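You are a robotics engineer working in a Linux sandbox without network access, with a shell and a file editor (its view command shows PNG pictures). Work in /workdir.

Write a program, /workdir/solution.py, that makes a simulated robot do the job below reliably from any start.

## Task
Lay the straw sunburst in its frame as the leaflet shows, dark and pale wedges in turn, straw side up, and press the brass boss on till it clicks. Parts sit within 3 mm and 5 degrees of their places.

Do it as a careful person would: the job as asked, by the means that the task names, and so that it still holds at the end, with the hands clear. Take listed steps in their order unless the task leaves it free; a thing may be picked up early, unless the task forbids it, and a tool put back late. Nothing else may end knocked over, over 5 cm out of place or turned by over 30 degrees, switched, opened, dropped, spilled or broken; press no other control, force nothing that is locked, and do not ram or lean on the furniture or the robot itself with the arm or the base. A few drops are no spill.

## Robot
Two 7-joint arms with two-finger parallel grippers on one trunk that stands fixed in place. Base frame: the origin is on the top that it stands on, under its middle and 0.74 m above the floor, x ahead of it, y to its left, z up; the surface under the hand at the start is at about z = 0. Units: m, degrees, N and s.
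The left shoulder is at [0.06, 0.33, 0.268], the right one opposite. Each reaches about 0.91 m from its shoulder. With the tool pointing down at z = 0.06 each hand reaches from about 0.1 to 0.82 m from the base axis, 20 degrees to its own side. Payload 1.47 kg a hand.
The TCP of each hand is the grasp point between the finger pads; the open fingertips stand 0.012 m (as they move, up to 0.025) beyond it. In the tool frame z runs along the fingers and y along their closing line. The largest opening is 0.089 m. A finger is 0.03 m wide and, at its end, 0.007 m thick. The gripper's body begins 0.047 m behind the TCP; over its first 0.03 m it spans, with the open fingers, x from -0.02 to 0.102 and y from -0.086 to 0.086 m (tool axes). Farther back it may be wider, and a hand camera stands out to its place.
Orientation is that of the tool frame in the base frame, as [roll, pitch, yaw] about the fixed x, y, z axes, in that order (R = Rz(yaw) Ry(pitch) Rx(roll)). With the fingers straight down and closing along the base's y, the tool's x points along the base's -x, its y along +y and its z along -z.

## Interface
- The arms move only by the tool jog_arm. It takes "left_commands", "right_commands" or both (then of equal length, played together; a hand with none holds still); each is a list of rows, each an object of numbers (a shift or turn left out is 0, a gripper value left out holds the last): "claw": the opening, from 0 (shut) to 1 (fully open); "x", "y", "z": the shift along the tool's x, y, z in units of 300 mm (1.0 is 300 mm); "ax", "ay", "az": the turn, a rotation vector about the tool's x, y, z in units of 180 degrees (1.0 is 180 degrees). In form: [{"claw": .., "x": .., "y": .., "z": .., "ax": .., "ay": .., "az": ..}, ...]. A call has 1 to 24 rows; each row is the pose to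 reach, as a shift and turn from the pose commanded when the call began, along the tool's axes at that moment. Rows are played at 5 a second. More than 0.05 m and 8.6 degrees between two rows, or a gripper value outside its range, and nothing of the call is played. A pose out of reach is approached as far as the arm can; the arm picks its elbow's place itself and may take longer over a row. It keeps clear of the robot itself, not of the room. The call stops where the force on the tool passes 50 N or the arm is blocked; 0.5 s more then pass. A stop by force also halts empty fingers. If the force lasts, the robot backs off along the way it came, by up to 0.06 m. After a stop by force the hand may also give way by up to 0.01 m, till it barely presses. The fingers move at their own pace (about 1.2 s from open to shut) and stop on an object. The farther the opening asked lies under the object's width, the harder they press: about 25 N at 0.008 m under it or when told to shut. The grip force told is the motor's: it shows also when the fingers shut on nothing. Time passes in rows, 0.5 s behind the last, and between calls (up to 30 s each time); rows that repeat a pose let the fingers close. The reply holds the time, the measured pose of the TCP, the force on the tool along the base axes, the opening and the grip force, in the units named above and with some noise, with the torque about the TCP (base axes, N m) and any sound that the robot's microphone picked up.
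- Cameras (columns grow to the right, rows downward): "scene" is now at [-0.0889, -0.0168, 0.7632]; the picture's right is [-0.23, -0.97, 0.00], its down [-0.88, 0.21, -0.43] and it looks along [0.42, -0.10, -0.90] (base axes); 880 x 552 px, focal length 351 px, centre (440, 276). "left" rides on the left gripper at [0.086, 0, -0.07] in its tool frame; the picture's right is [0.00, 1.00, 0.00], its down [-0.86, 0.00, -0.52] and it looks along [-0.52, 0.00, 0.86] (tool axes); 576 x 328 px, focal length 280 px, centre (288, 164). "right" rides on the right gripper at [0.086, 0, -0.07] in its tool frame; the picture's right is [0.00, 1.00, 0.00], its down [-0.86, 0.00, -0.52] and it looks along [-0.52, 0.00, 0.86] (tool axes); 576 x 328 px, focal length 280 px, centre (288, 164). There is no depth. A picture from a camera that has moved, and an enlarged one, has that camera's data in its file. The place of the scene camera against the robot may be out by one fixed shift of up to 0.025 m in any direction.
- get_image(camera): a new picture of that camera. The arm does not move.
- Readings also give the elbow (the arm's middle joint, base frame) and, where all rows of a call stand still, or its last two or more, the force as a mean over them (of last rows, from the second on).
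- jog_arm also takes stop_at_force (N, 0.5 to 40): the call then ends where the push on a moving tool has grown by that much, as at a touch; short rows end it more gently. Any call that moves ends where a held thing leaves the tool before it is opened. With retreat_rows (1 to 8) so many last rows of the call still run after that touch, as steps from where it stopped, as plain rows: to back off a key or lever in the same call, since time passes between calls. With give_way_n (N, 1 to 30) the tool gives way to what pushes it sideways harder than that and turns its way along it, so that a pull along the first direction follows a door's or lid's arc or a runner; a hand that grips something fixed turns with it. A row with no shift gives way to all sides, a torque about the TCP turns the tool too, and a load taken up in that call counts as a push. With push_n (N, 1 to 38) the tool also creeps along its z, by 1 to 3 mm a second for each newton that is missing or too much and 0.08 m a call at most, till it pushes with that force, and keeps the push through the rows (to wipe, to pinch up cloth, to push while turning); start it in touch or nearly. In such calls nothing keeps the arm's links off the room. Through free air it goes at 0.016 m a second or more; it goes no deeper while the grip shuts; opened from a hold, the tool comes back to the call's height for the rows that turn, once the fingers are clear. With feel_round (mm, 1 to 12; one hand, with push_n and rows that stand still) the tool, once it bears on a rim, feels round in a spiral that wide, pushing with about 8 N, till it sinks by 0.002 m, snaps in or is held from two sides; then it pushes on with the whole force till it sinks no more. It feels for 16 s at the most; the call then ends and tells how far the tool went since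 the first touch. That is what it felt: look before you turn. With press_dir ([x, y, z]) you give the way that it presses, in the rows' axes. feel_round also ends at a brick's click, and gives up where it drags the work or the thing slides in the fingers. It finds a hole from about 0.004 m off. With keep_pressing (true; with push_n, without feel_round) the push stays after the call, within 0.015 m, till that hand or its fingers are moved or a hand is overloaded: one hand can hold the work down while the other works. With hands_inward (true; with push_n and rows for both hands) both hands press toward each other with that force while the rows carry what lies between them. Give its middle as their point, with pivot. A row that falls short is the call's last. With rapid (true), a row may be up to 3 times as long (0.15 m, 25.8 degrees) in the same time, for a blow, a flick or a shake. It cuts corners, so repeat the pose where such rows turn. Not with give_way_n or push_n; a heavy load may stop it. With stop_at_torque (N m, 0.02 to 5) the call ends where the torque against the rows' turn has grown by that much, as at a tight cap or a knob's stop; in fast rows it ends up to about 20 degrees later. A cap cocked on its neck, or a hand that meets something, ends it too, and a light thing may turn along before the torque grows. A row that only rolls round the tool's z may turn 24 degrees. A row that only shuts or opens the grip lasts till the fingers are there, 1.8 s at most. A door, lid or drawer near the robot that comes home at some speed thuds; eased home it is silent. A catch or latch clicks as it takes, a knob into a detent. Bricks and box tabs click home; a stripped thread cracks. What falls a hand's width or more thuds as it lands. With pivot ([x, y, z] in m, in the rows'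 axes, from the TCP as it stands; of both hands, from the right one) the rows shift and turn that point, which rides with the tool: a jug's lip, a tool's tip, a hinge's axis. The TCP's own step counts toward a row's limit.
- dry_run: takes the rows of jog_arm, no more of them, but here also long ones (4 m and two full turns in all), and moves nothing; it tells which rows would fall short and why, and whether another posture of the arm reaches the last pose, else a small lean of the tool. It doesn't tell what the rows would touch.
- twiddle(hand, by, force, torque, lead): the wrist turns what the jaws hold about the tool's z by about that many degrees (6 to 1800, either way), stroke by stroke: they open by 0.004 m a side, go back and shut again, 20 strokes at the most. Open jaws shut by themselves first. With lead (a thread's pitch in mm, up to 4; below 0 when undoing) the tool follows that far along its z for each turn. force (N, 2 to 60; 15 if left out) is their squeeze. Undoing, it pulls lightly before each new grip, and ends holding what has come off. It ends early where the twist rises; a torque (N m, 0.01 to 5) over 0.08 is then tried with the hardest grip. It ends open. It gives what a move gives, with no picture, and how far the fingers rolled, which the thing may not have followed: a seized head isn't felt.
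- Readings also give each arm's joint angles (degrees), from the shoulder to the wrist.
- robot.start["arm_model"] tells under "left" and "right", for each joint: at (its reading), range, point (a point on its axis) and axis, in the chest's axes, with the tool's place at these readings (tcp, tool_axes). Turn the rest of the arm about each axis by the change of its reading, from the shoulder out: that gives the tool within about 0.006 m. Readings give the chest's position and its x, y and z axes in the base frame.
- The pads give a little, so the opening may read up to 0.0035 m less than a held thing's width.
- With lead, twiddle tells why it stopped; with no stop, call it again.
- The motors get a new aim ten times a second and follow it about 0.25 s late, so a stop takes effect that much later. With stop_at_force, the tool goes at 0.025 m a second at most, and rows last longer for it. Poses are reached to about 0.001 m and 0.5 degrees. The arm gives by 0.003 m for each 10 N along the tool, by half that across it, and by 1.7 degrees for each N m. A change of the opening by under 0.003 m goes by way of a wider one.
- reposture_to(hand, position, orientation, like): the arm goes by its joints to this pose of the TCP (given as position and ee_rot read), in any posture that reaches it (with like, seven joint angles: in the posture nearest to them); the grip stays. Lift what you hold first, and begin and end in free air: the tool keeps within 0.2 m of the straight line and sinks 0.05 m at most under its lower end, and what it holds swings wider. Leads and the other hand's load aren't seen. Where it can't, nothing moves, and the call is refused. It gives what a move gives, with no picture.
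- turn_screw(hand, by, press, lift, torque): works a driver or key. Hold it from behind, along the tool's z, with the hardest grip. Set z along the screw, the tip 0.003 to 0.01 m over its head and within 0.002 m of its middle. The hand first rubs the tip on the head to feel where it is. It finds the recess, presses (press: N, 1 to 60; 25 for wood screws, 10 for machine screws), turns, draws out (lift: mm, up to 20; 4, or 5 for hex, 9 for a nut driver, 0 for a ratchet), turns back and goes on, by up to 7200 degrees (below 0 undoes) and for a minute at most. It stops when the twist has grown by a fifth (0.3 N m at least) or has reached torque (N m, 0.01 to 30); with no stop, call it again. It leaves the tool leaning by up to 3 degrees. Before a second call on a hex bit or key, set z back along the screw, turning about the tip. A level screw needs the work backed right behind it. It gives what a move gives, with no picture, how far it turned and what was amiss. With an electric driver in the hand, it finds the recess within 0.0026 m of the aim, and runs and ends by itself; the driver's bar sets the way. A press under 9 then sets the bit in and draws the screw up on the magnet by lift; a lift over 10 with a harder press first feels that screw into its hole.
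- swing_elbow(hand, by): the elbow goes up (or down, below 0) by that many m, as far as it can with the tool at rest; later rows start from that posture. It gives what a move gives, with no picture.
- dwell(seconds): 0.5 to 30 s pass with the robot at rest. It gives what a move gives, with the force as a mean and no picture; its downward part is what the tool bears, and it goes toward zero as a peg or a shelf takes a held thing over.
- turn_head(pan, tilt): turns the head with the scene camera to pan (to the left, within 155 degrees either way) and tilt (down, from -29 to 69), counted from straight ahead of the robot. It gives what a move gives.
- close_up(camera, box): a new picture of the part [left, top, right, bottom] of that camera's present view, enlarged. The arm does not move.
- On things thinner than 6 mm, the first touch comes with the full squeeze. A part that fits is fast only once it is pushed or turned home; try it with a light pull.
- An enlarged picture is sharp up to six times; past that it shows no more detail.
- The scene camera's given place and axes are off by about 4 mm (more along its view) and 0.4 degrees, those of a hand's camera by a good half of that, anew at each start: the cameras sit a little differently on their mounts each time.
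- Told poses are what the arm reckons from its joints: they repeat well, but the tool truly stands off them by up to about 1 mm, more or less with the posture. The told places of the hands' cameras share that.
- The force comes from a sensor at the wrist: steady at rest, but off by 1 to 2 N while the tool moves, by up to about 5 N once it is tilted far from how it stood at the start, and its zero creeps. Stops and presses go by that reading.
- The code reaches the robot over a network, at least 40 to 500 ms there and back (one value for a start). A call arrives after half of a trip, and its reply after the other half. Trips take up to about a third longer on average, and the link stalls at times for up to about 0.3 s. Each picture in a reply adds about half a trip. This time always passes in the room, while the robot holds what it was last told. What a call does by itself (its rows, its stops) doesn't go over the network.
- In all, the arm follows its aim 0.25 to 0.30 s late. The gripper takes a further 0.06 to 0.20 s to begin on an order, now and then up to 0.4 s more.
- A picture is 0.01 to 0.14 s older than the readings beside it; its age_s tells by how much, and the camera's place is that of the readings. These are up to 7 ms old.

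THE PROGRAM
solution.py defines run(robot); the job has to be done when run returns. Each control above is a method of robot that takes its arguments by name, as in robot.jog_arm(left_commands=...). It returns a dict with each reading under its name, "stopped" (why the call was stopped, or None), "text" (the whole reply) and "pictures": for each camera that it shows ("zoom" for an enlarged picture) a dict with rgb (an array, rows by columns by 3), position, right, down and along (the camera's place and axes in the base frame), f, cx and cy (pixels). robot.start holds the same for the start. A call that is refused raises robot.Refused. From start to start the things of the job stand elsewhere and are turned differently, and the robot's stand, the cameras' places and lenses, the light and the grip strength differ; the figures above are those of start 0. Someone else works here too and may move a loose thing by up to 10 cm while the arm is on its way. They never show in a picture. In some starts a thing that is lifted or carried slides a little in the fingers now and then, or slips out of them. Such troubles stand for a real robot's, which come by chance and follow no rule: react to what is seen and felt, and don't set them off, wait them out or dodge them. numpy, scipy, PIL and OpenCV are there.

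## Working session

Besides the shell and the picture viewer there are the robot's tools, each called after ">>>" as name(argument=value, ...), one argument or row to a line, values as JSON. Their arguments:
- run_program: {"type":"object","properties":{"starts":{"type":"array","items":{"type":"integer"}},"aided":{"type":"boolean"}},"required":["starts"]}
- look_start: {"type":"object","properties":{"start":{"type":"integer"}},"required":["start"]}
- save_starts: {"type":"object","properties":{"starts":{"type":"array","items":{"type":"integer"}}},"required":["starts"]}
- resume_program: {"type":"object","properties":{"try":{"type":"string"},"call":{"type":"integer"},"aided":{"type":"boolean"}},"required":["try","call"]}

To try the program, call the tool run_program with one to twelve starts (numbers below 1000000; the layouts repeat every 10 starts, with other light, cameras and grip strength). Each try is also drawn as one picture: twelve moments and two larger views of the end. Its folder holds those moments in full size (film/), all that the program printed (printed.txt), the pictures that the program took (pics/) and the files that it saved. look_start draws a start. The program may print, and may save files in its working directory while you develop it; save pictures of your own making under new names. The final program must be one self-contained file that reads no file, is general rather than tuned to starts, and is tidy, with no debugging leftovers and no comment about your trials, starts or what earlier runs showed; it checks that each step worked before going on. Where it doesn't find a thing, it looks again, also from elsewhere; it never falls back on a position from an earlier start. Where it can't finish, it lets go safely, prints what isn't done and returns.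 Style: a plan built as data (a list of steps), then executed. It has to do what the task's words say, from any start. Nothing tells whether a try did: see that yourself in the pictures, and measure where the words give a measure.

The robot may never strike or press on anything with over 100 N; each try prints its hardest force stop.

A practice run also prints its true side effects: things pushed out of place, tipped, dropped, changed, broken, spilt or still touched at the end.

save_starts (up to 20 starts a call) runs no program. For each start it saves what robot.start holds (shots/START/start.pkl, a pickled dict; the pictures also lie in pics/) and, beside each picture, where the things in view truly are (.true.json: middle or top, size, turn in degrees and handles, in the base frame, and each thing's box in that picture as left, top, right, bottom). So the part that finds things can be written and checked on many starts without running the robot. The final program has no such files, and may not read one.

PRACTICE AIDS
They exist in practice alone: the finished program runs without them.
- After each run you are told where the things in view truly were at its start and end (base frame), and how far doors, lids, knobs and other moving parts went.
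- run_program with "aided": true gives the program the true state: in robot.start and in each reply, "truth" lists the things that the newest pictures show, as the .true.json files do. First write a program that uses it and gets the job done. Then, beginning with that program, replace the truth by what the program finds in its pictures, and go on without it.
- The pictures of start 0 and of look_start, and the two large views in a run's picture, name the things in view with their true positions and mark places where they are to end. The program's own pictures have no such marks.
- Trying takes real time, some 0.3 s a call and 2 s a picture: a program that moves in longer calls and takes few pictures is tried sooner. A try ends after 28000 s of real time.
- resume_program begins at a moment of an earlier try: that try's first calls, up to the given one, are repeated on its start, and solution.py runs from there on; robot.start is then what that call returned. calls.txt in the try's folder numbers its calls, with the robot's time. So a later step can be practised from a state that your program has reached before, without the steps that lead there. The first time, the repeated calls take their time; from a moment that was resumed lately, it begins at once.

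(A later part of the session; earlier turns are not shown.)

View /workdir/tmp/ends_029_own.png

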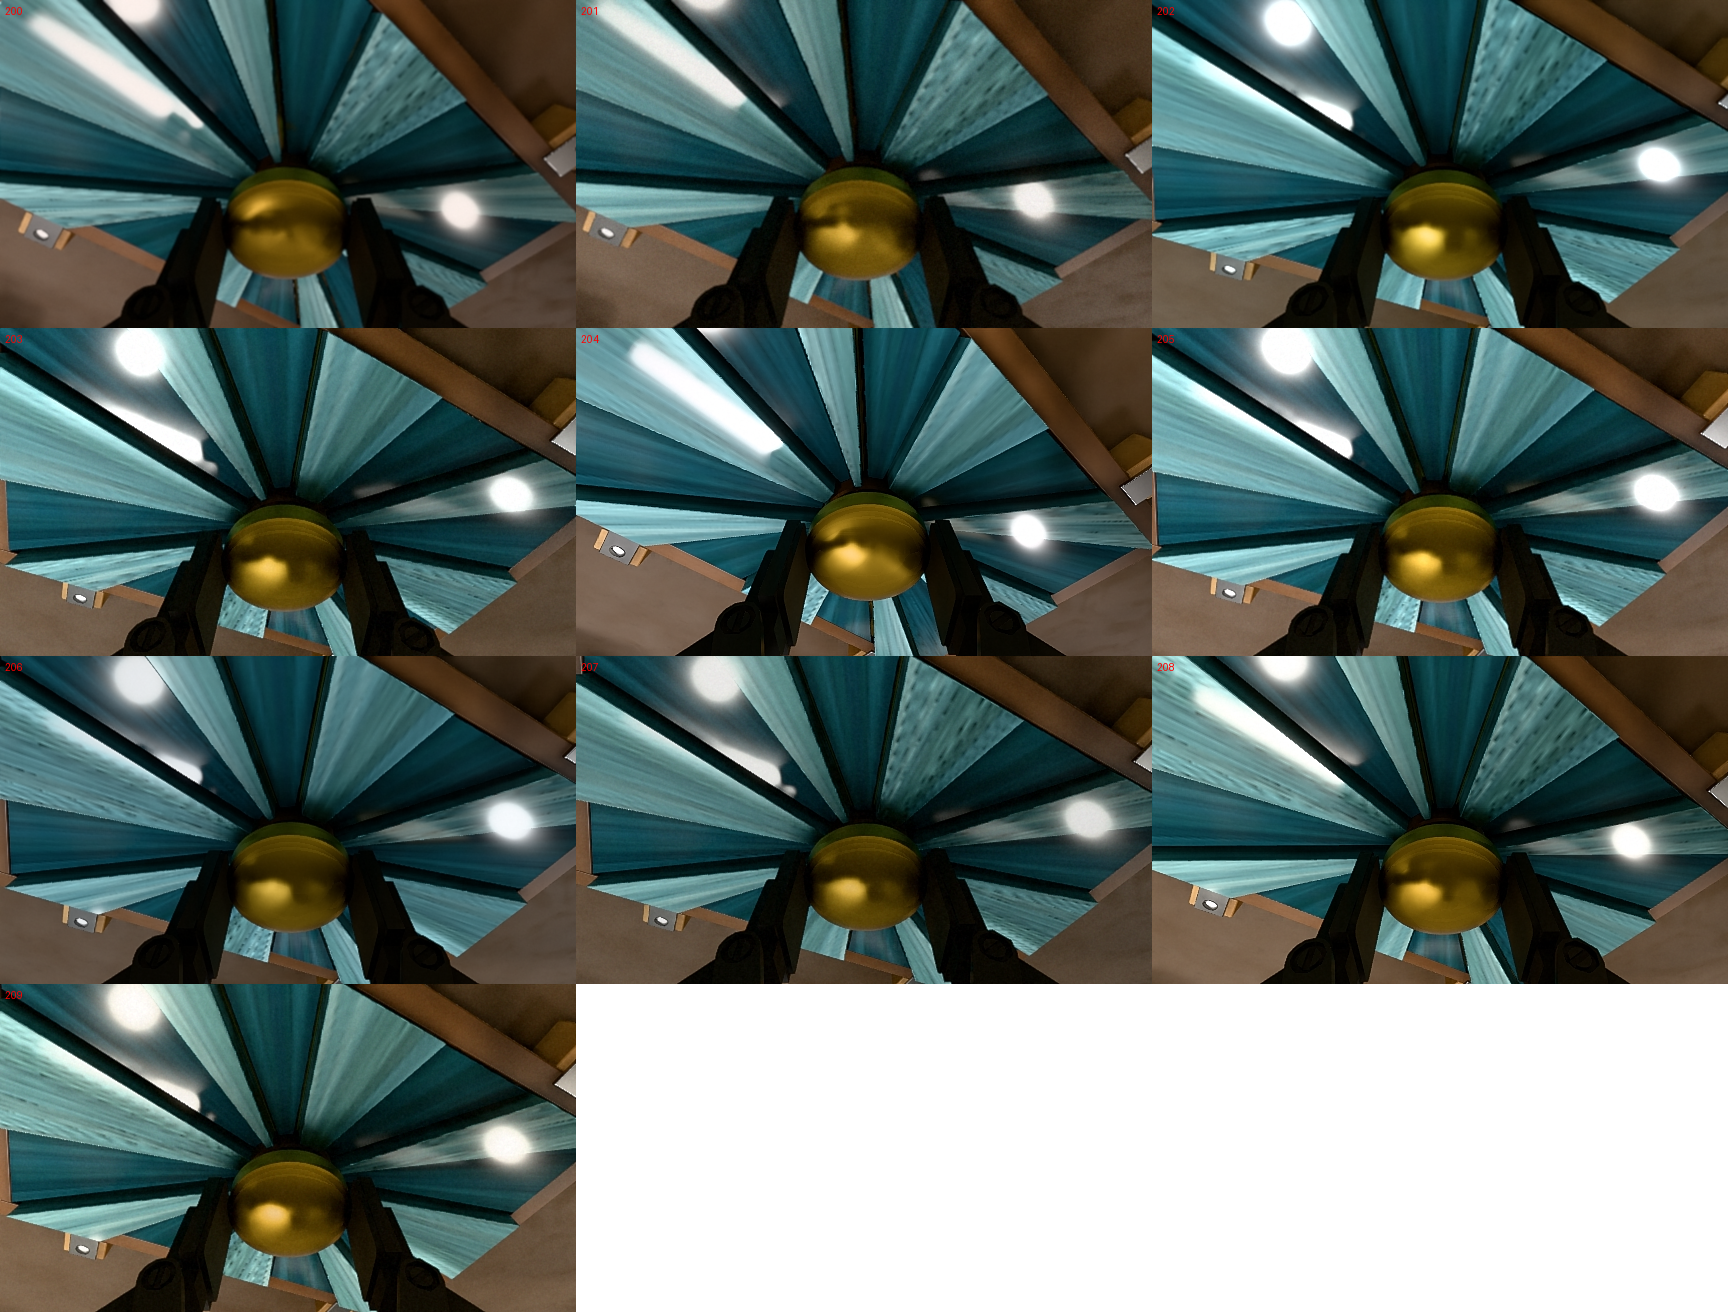

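```bash
cd /workdir && grep -n -i -E "straw side|back(ing)? up|face down|upside|speck|underside|bare" solution.py | head -40; ls start0/pics; ls runs/029_start202/pics | head -8
```

```text
97:    def __init__(self, corners, paint=(UNKNOWN, UNKNOWN), underside=None, mirrors_under=0.0):
102:        self.palette = np.array([*paint, *(underside or paint)], float)
227:    `lies` are the axes that it has lying straw side up, upside down and on either long side.
259:    """The brass boss: a low dome on a short cylinder, with the hole for the pin in its flat underside."""
268:UPRIGHT, UPSIDE_DOWN = 0, 1
718:    """Whether a picture shows bare wood where a part lay."""
722:    bare = wood_mask(picture) & ~mask_for(picture, part.shape) & ~picture.cover(ignore + picture.fingers, 2)
723:    return (outline & bare).sum() > 0.7 * outline.sum()
740:    """Whether a boss whose wall is at some pose shows its hole, and so lies upside down."""
891:    if shape is BOSS and shows_hole(pictures, fit.place) != (lie_of(shape, fit.place) == UPSIDE_DOWN):
1213:    """How high over a part's underside the fingertips are in a deep grip."""
1232:    deep = deep_height(shape) if lie <= UPSIDE_DOWN else 0.002
1284:CARRY_HEIGHT = 0.042        # of a carried part's underside: just over the hub's pin
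000_left.json
000_left.png
000_right.json
000_right.png
000_scene.json
000_scene.png
000_left.json
000_left.png
000_right.json
000_right.png
000_scene.json
000_scene.png
011_scene.json
011_scene.png
```

```bash
cd /workdir && python3 -c "
from PIL import Image, ImageDraw
import glob,re,os
d='runs/029_start202'
fs=sorted(glob.glob(d+'/pics/*.png'),key=lambda f:int(re.match(r'\d+',os.path.basename(f)).group()))
print([os.path.basename(f) for f in fs[:24]])
M=Image.new('RGB',(576*3,360*4),'white')
for i,f in enumerate(fs[:12]):
    im=Image.open(f).convert('RGB'); im.thumbnail((576,360))
    ImageDraw.Draw(im).text((5,5),os.path.basename(f),fill=(255,0,0))
    M.paste(im,((i%3)*576,(i//3)*360))
M.save('tmp/first_202.png')
"
```

```text
['000_scene.png', '000_left.png', '000_right.png', '011_scene.png', '016_left.png', '019_left.png', '021_left.png', '024_left.png', '031_right.png', '034_right.png', '036_right.png', '039_right.png', '044_scene.png', '045_right.png', '046_left.png', '051_right.png', '082_left.png', '096_left.png', '101_left.png', '111_left.png', '115_left.png', '127_left.png', '131_left.png', '136_left.png']
```

View /workdir/tmp/first_202.png

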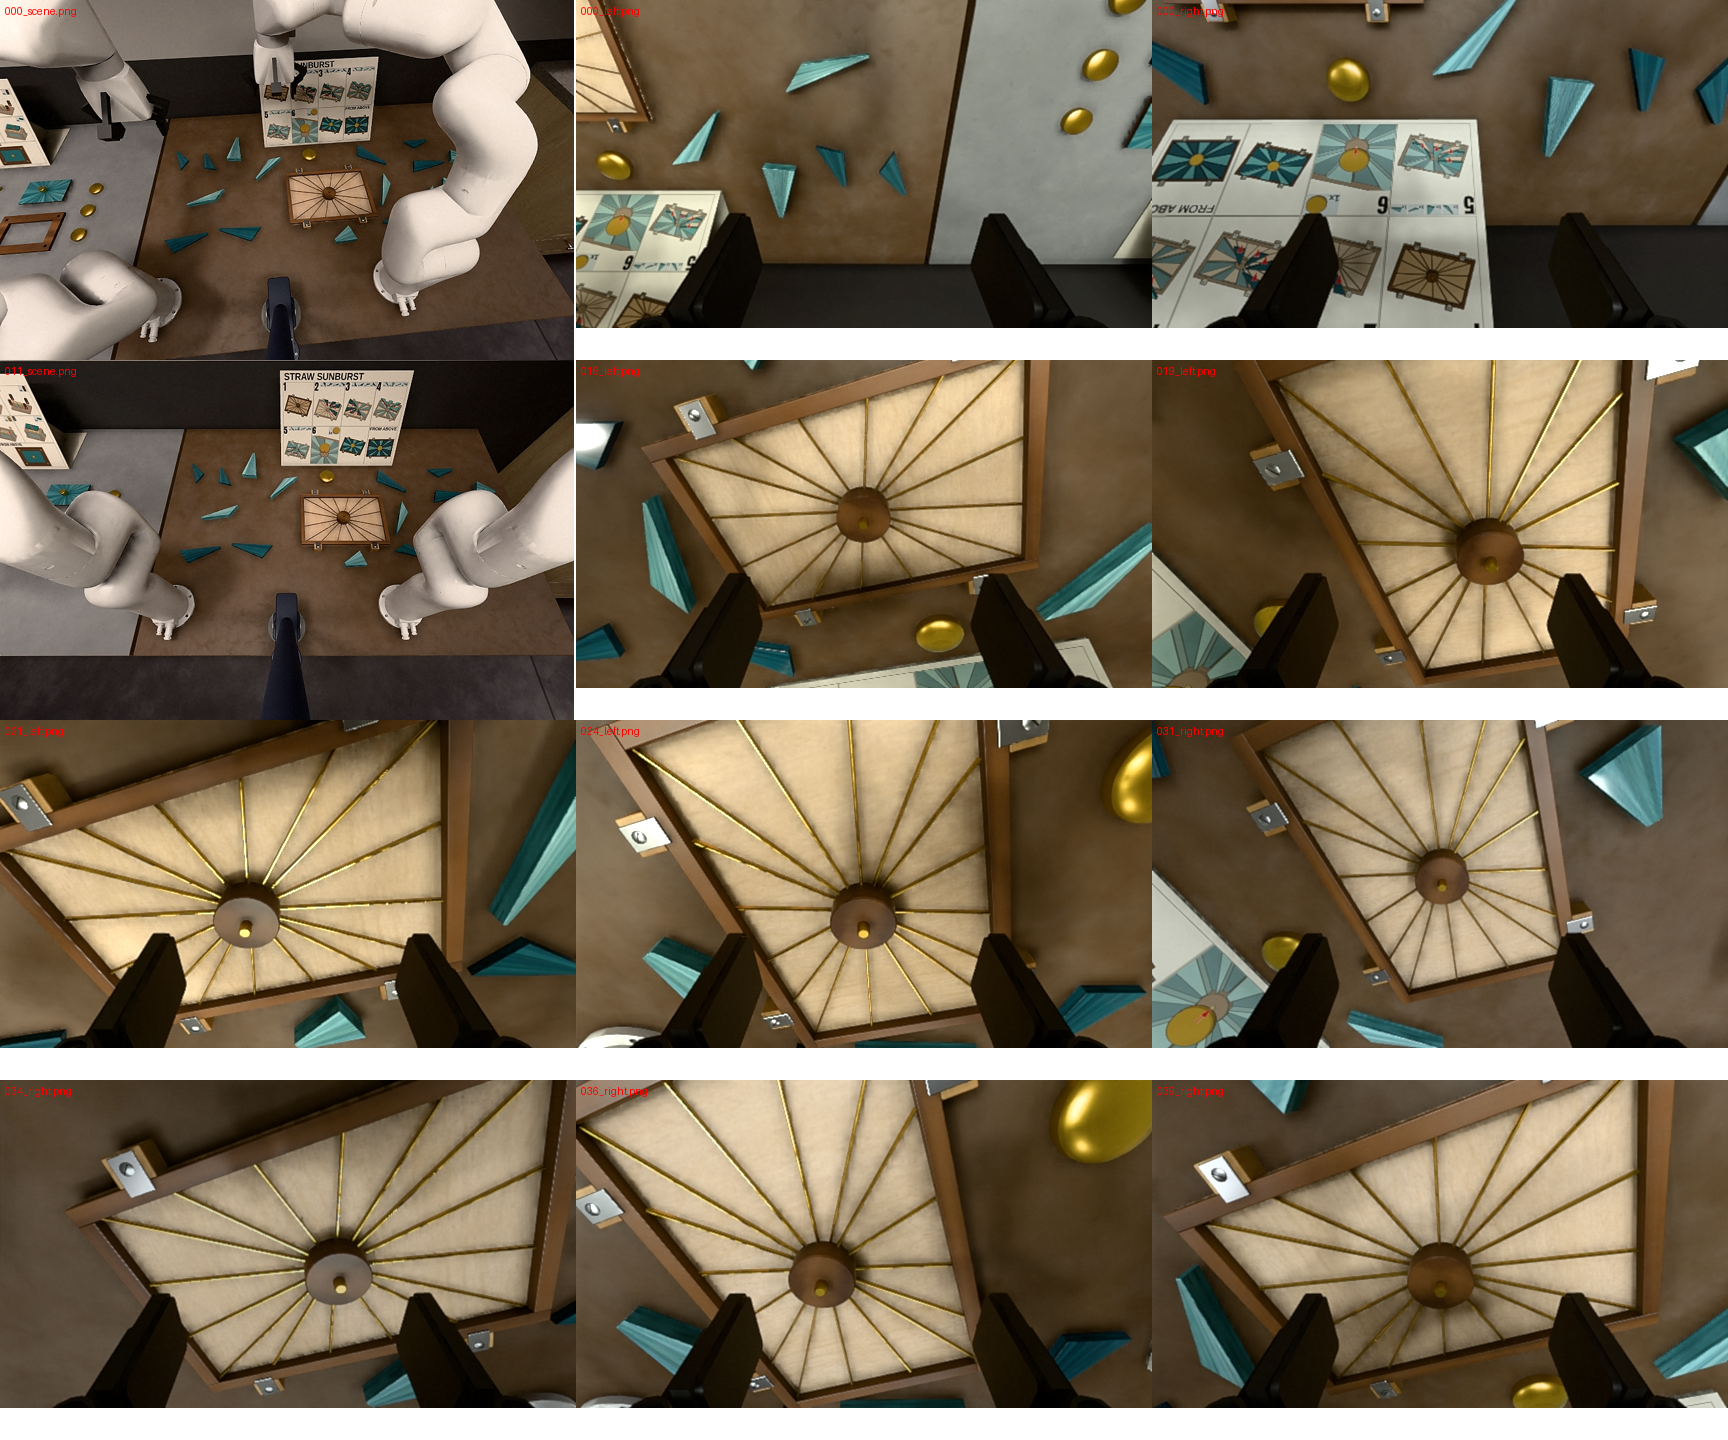

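```bash
cd /workdir && sed -n 88,112p solution.py; sed -n 218,272p solution.py; grep -n -i "underside=" solution.py; grep -n "UPSIDE_DOWN\|UPRIGHT" solution.py
```

```text
class Solid:
    """A convex body: its corners, face planes and sharp edges.

    `paint` holds the colour of a face that looks up and that of one in the shade. A glossy face
    mirrors what lies behind it where the sine of the angle of view is less than `mirrors_under`.
    """

    def __init__(self, corners, paint=(UNKNOWN, UNKNOWN), underside=None, mirrors_under=0.0):
        self.corners, self.mirrors_under = np.asarray(corners, float), mirrors_under
        hull = ConvexHull(self.corners)
        _, first = np.unique(np.round(hull.equations, 5) + 0.0, axis=0, return_index=True)
        self.planes, self.triangles = hull.equations[first], self.corners[hull.simplices]
        self.palette = np.array([*paint, *(underside or paint)], float)
        edges = {}
        for face, neighbours in enumerate(hull.neighbors):
            for k, other in enumerate(neighbours):
                normals = hull.equations[[face, other], :3]
                if normals[0] @ normals[1] < np.cos(np.radians(20)):
                    edges[tuple(sorted(np.delete(hull.simplices[face], k)))] = True
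        self.edges = self.corners[np.array(list(edges))]

    def shades(self, places):
        """For each face, its row in the palette when the solid has a pose (or each of several)."""
        across = np.array([-along[1], along[0]])
        solids.append(Solid([(*(point + across * y), z) for point in (along * HUB_RADIUS, end)
                             for y, z in section], brass))
    return solids


class Shape:
    """The wedge of one cell. Its origin is under its centre of mass, x toward its wide end.

    `lies` are the axes that it has lying straw side up, upside down and on either long side.
    """

    RIB_GAP, RIM_GAP, TIP_RADIUS = 0.0015, 0.0006, 0.0225
    CORK_INSET, CORK_THICKNESS = 0.0006, 0.0012

    def __init__(self, cell):
        first, second = RIB_ENDS[cell], RIB_ENDS[(cell + 1) % 16]
        right, left, rim = unit(first), unit(second), unit(second - first)
        middle = unit(right + left)
        outward = np.array([rim[1], -rim[0]])
        lines = [((right[1], -right[0]), -self.RIB_GAP), (outward, outward @ first - self.RIM_GAP),
                 ((-left[1], left[0]), -self.RIB_GAP), (-middle, -self.TIP_RADIUS)]
        corners, cork = (np.array([np.linalg.solve([a, b], [far_a - inset, far_b - inset])
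                                   for (a, far_a), (b, far_b) in zip(lines[-1:] + lines, lines)])
                         for inset in (0.0, self.CORK_INSET))
        moments = cv2.moments(corners.astype(np.float32) * 1000)
        centre = np.array([moments["m10"], moments["m01"]]) / moments["m00"] / 1000
        self.seat = pose(*centre, FLOOR, np.degrees(np.arctan2(middle[1], middle[0])))
        self.outline, cork = (carried(inverse(self.seat), stacked(points, 0))[:, :2] for points in (corners, cork))
        self.taper = 2 * np.tan(np.arccos(right @ middle))
        self.pale = cell % 2 == 0
        self.height = 0.018 if self.pale else 0.010
        self.finger_height = 0.0115 if self.pale else 0.0045
        straw = ((125, 195, 190), (30, 85, 80)) if self.pale else ((12, 72, 86), (6, 25, 30))
        self.solid = Solid(np.vstack([stacked(cork, 0), stacked(self.outline, self.CORK_THICKNESS, self.height)]),
                           straw, (CORK_COLOUR, (110, 80, 55)), mirrors_under=0.1)
        self.lies = [self.solid.lying_on(down, np.array([0, 0, self.height / 2]))
                     for down in ((0, 0, -1), (0, 0, 1), (-0.3, -1, 0), (-0.3, 1, 0))]


class Boss:
    """The brass boss: a low dome on a short cylinder, with the hole for the pin in its flat underside."""

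    outline, taper, height, finger_height = circle(BOSS_RADIUS), np.inf, BOSS_WALL, 0.0025
    lies = [np.eye(4), motion([0, 0, BOSS_HEIGHT, 180, 0, 0])]
    solid = Solid([(x, y, z) for radius, z in ((BOSS_RADIUS, 0), (BOSS_RADIUS, BOSS_WALL), (0.020, 0.0135),
                                               (0.008, BOSS_HEIGHT)) for x, y in circle(radius, 36)],
                  ((170, 125, 10), (65, 65, 18)))


UPRIGHT, UPSIDE_DOWN = 0, 1
BOSS = Boss()
FRAME_SOLIDS = frame_solids()
SHAPES = [Shape(cell) for cell in range(8)]

97:    def __init__(self, corners, paint=(UNKNOWN, UNKNOWN), underside=None, mirrors_under=0.0):
268:UPRIGHT, UPSIDE_DOWN = 0, 1
891:    if shape is BOSS and shows_hole(pictures, fit.place) != (lie_of(shape, fit.place) == UPSIDE_DOWN):
1232:    deep = deep_height(shape) if lie <= UPSIDE_DOWN else 0.002
1641:        first = LAY if lie_of(part.shape, part.place) == UPRIGHT else TURN_OVER
1767:            grip, span = tool_on(hold.shape, UPRIGHT, middle, end, 0, deep_height(hold.shape))
1791:            self.hold = Hold(taker, hold.shape, UPRIGHT, inverse(grip), taker.opening)
```

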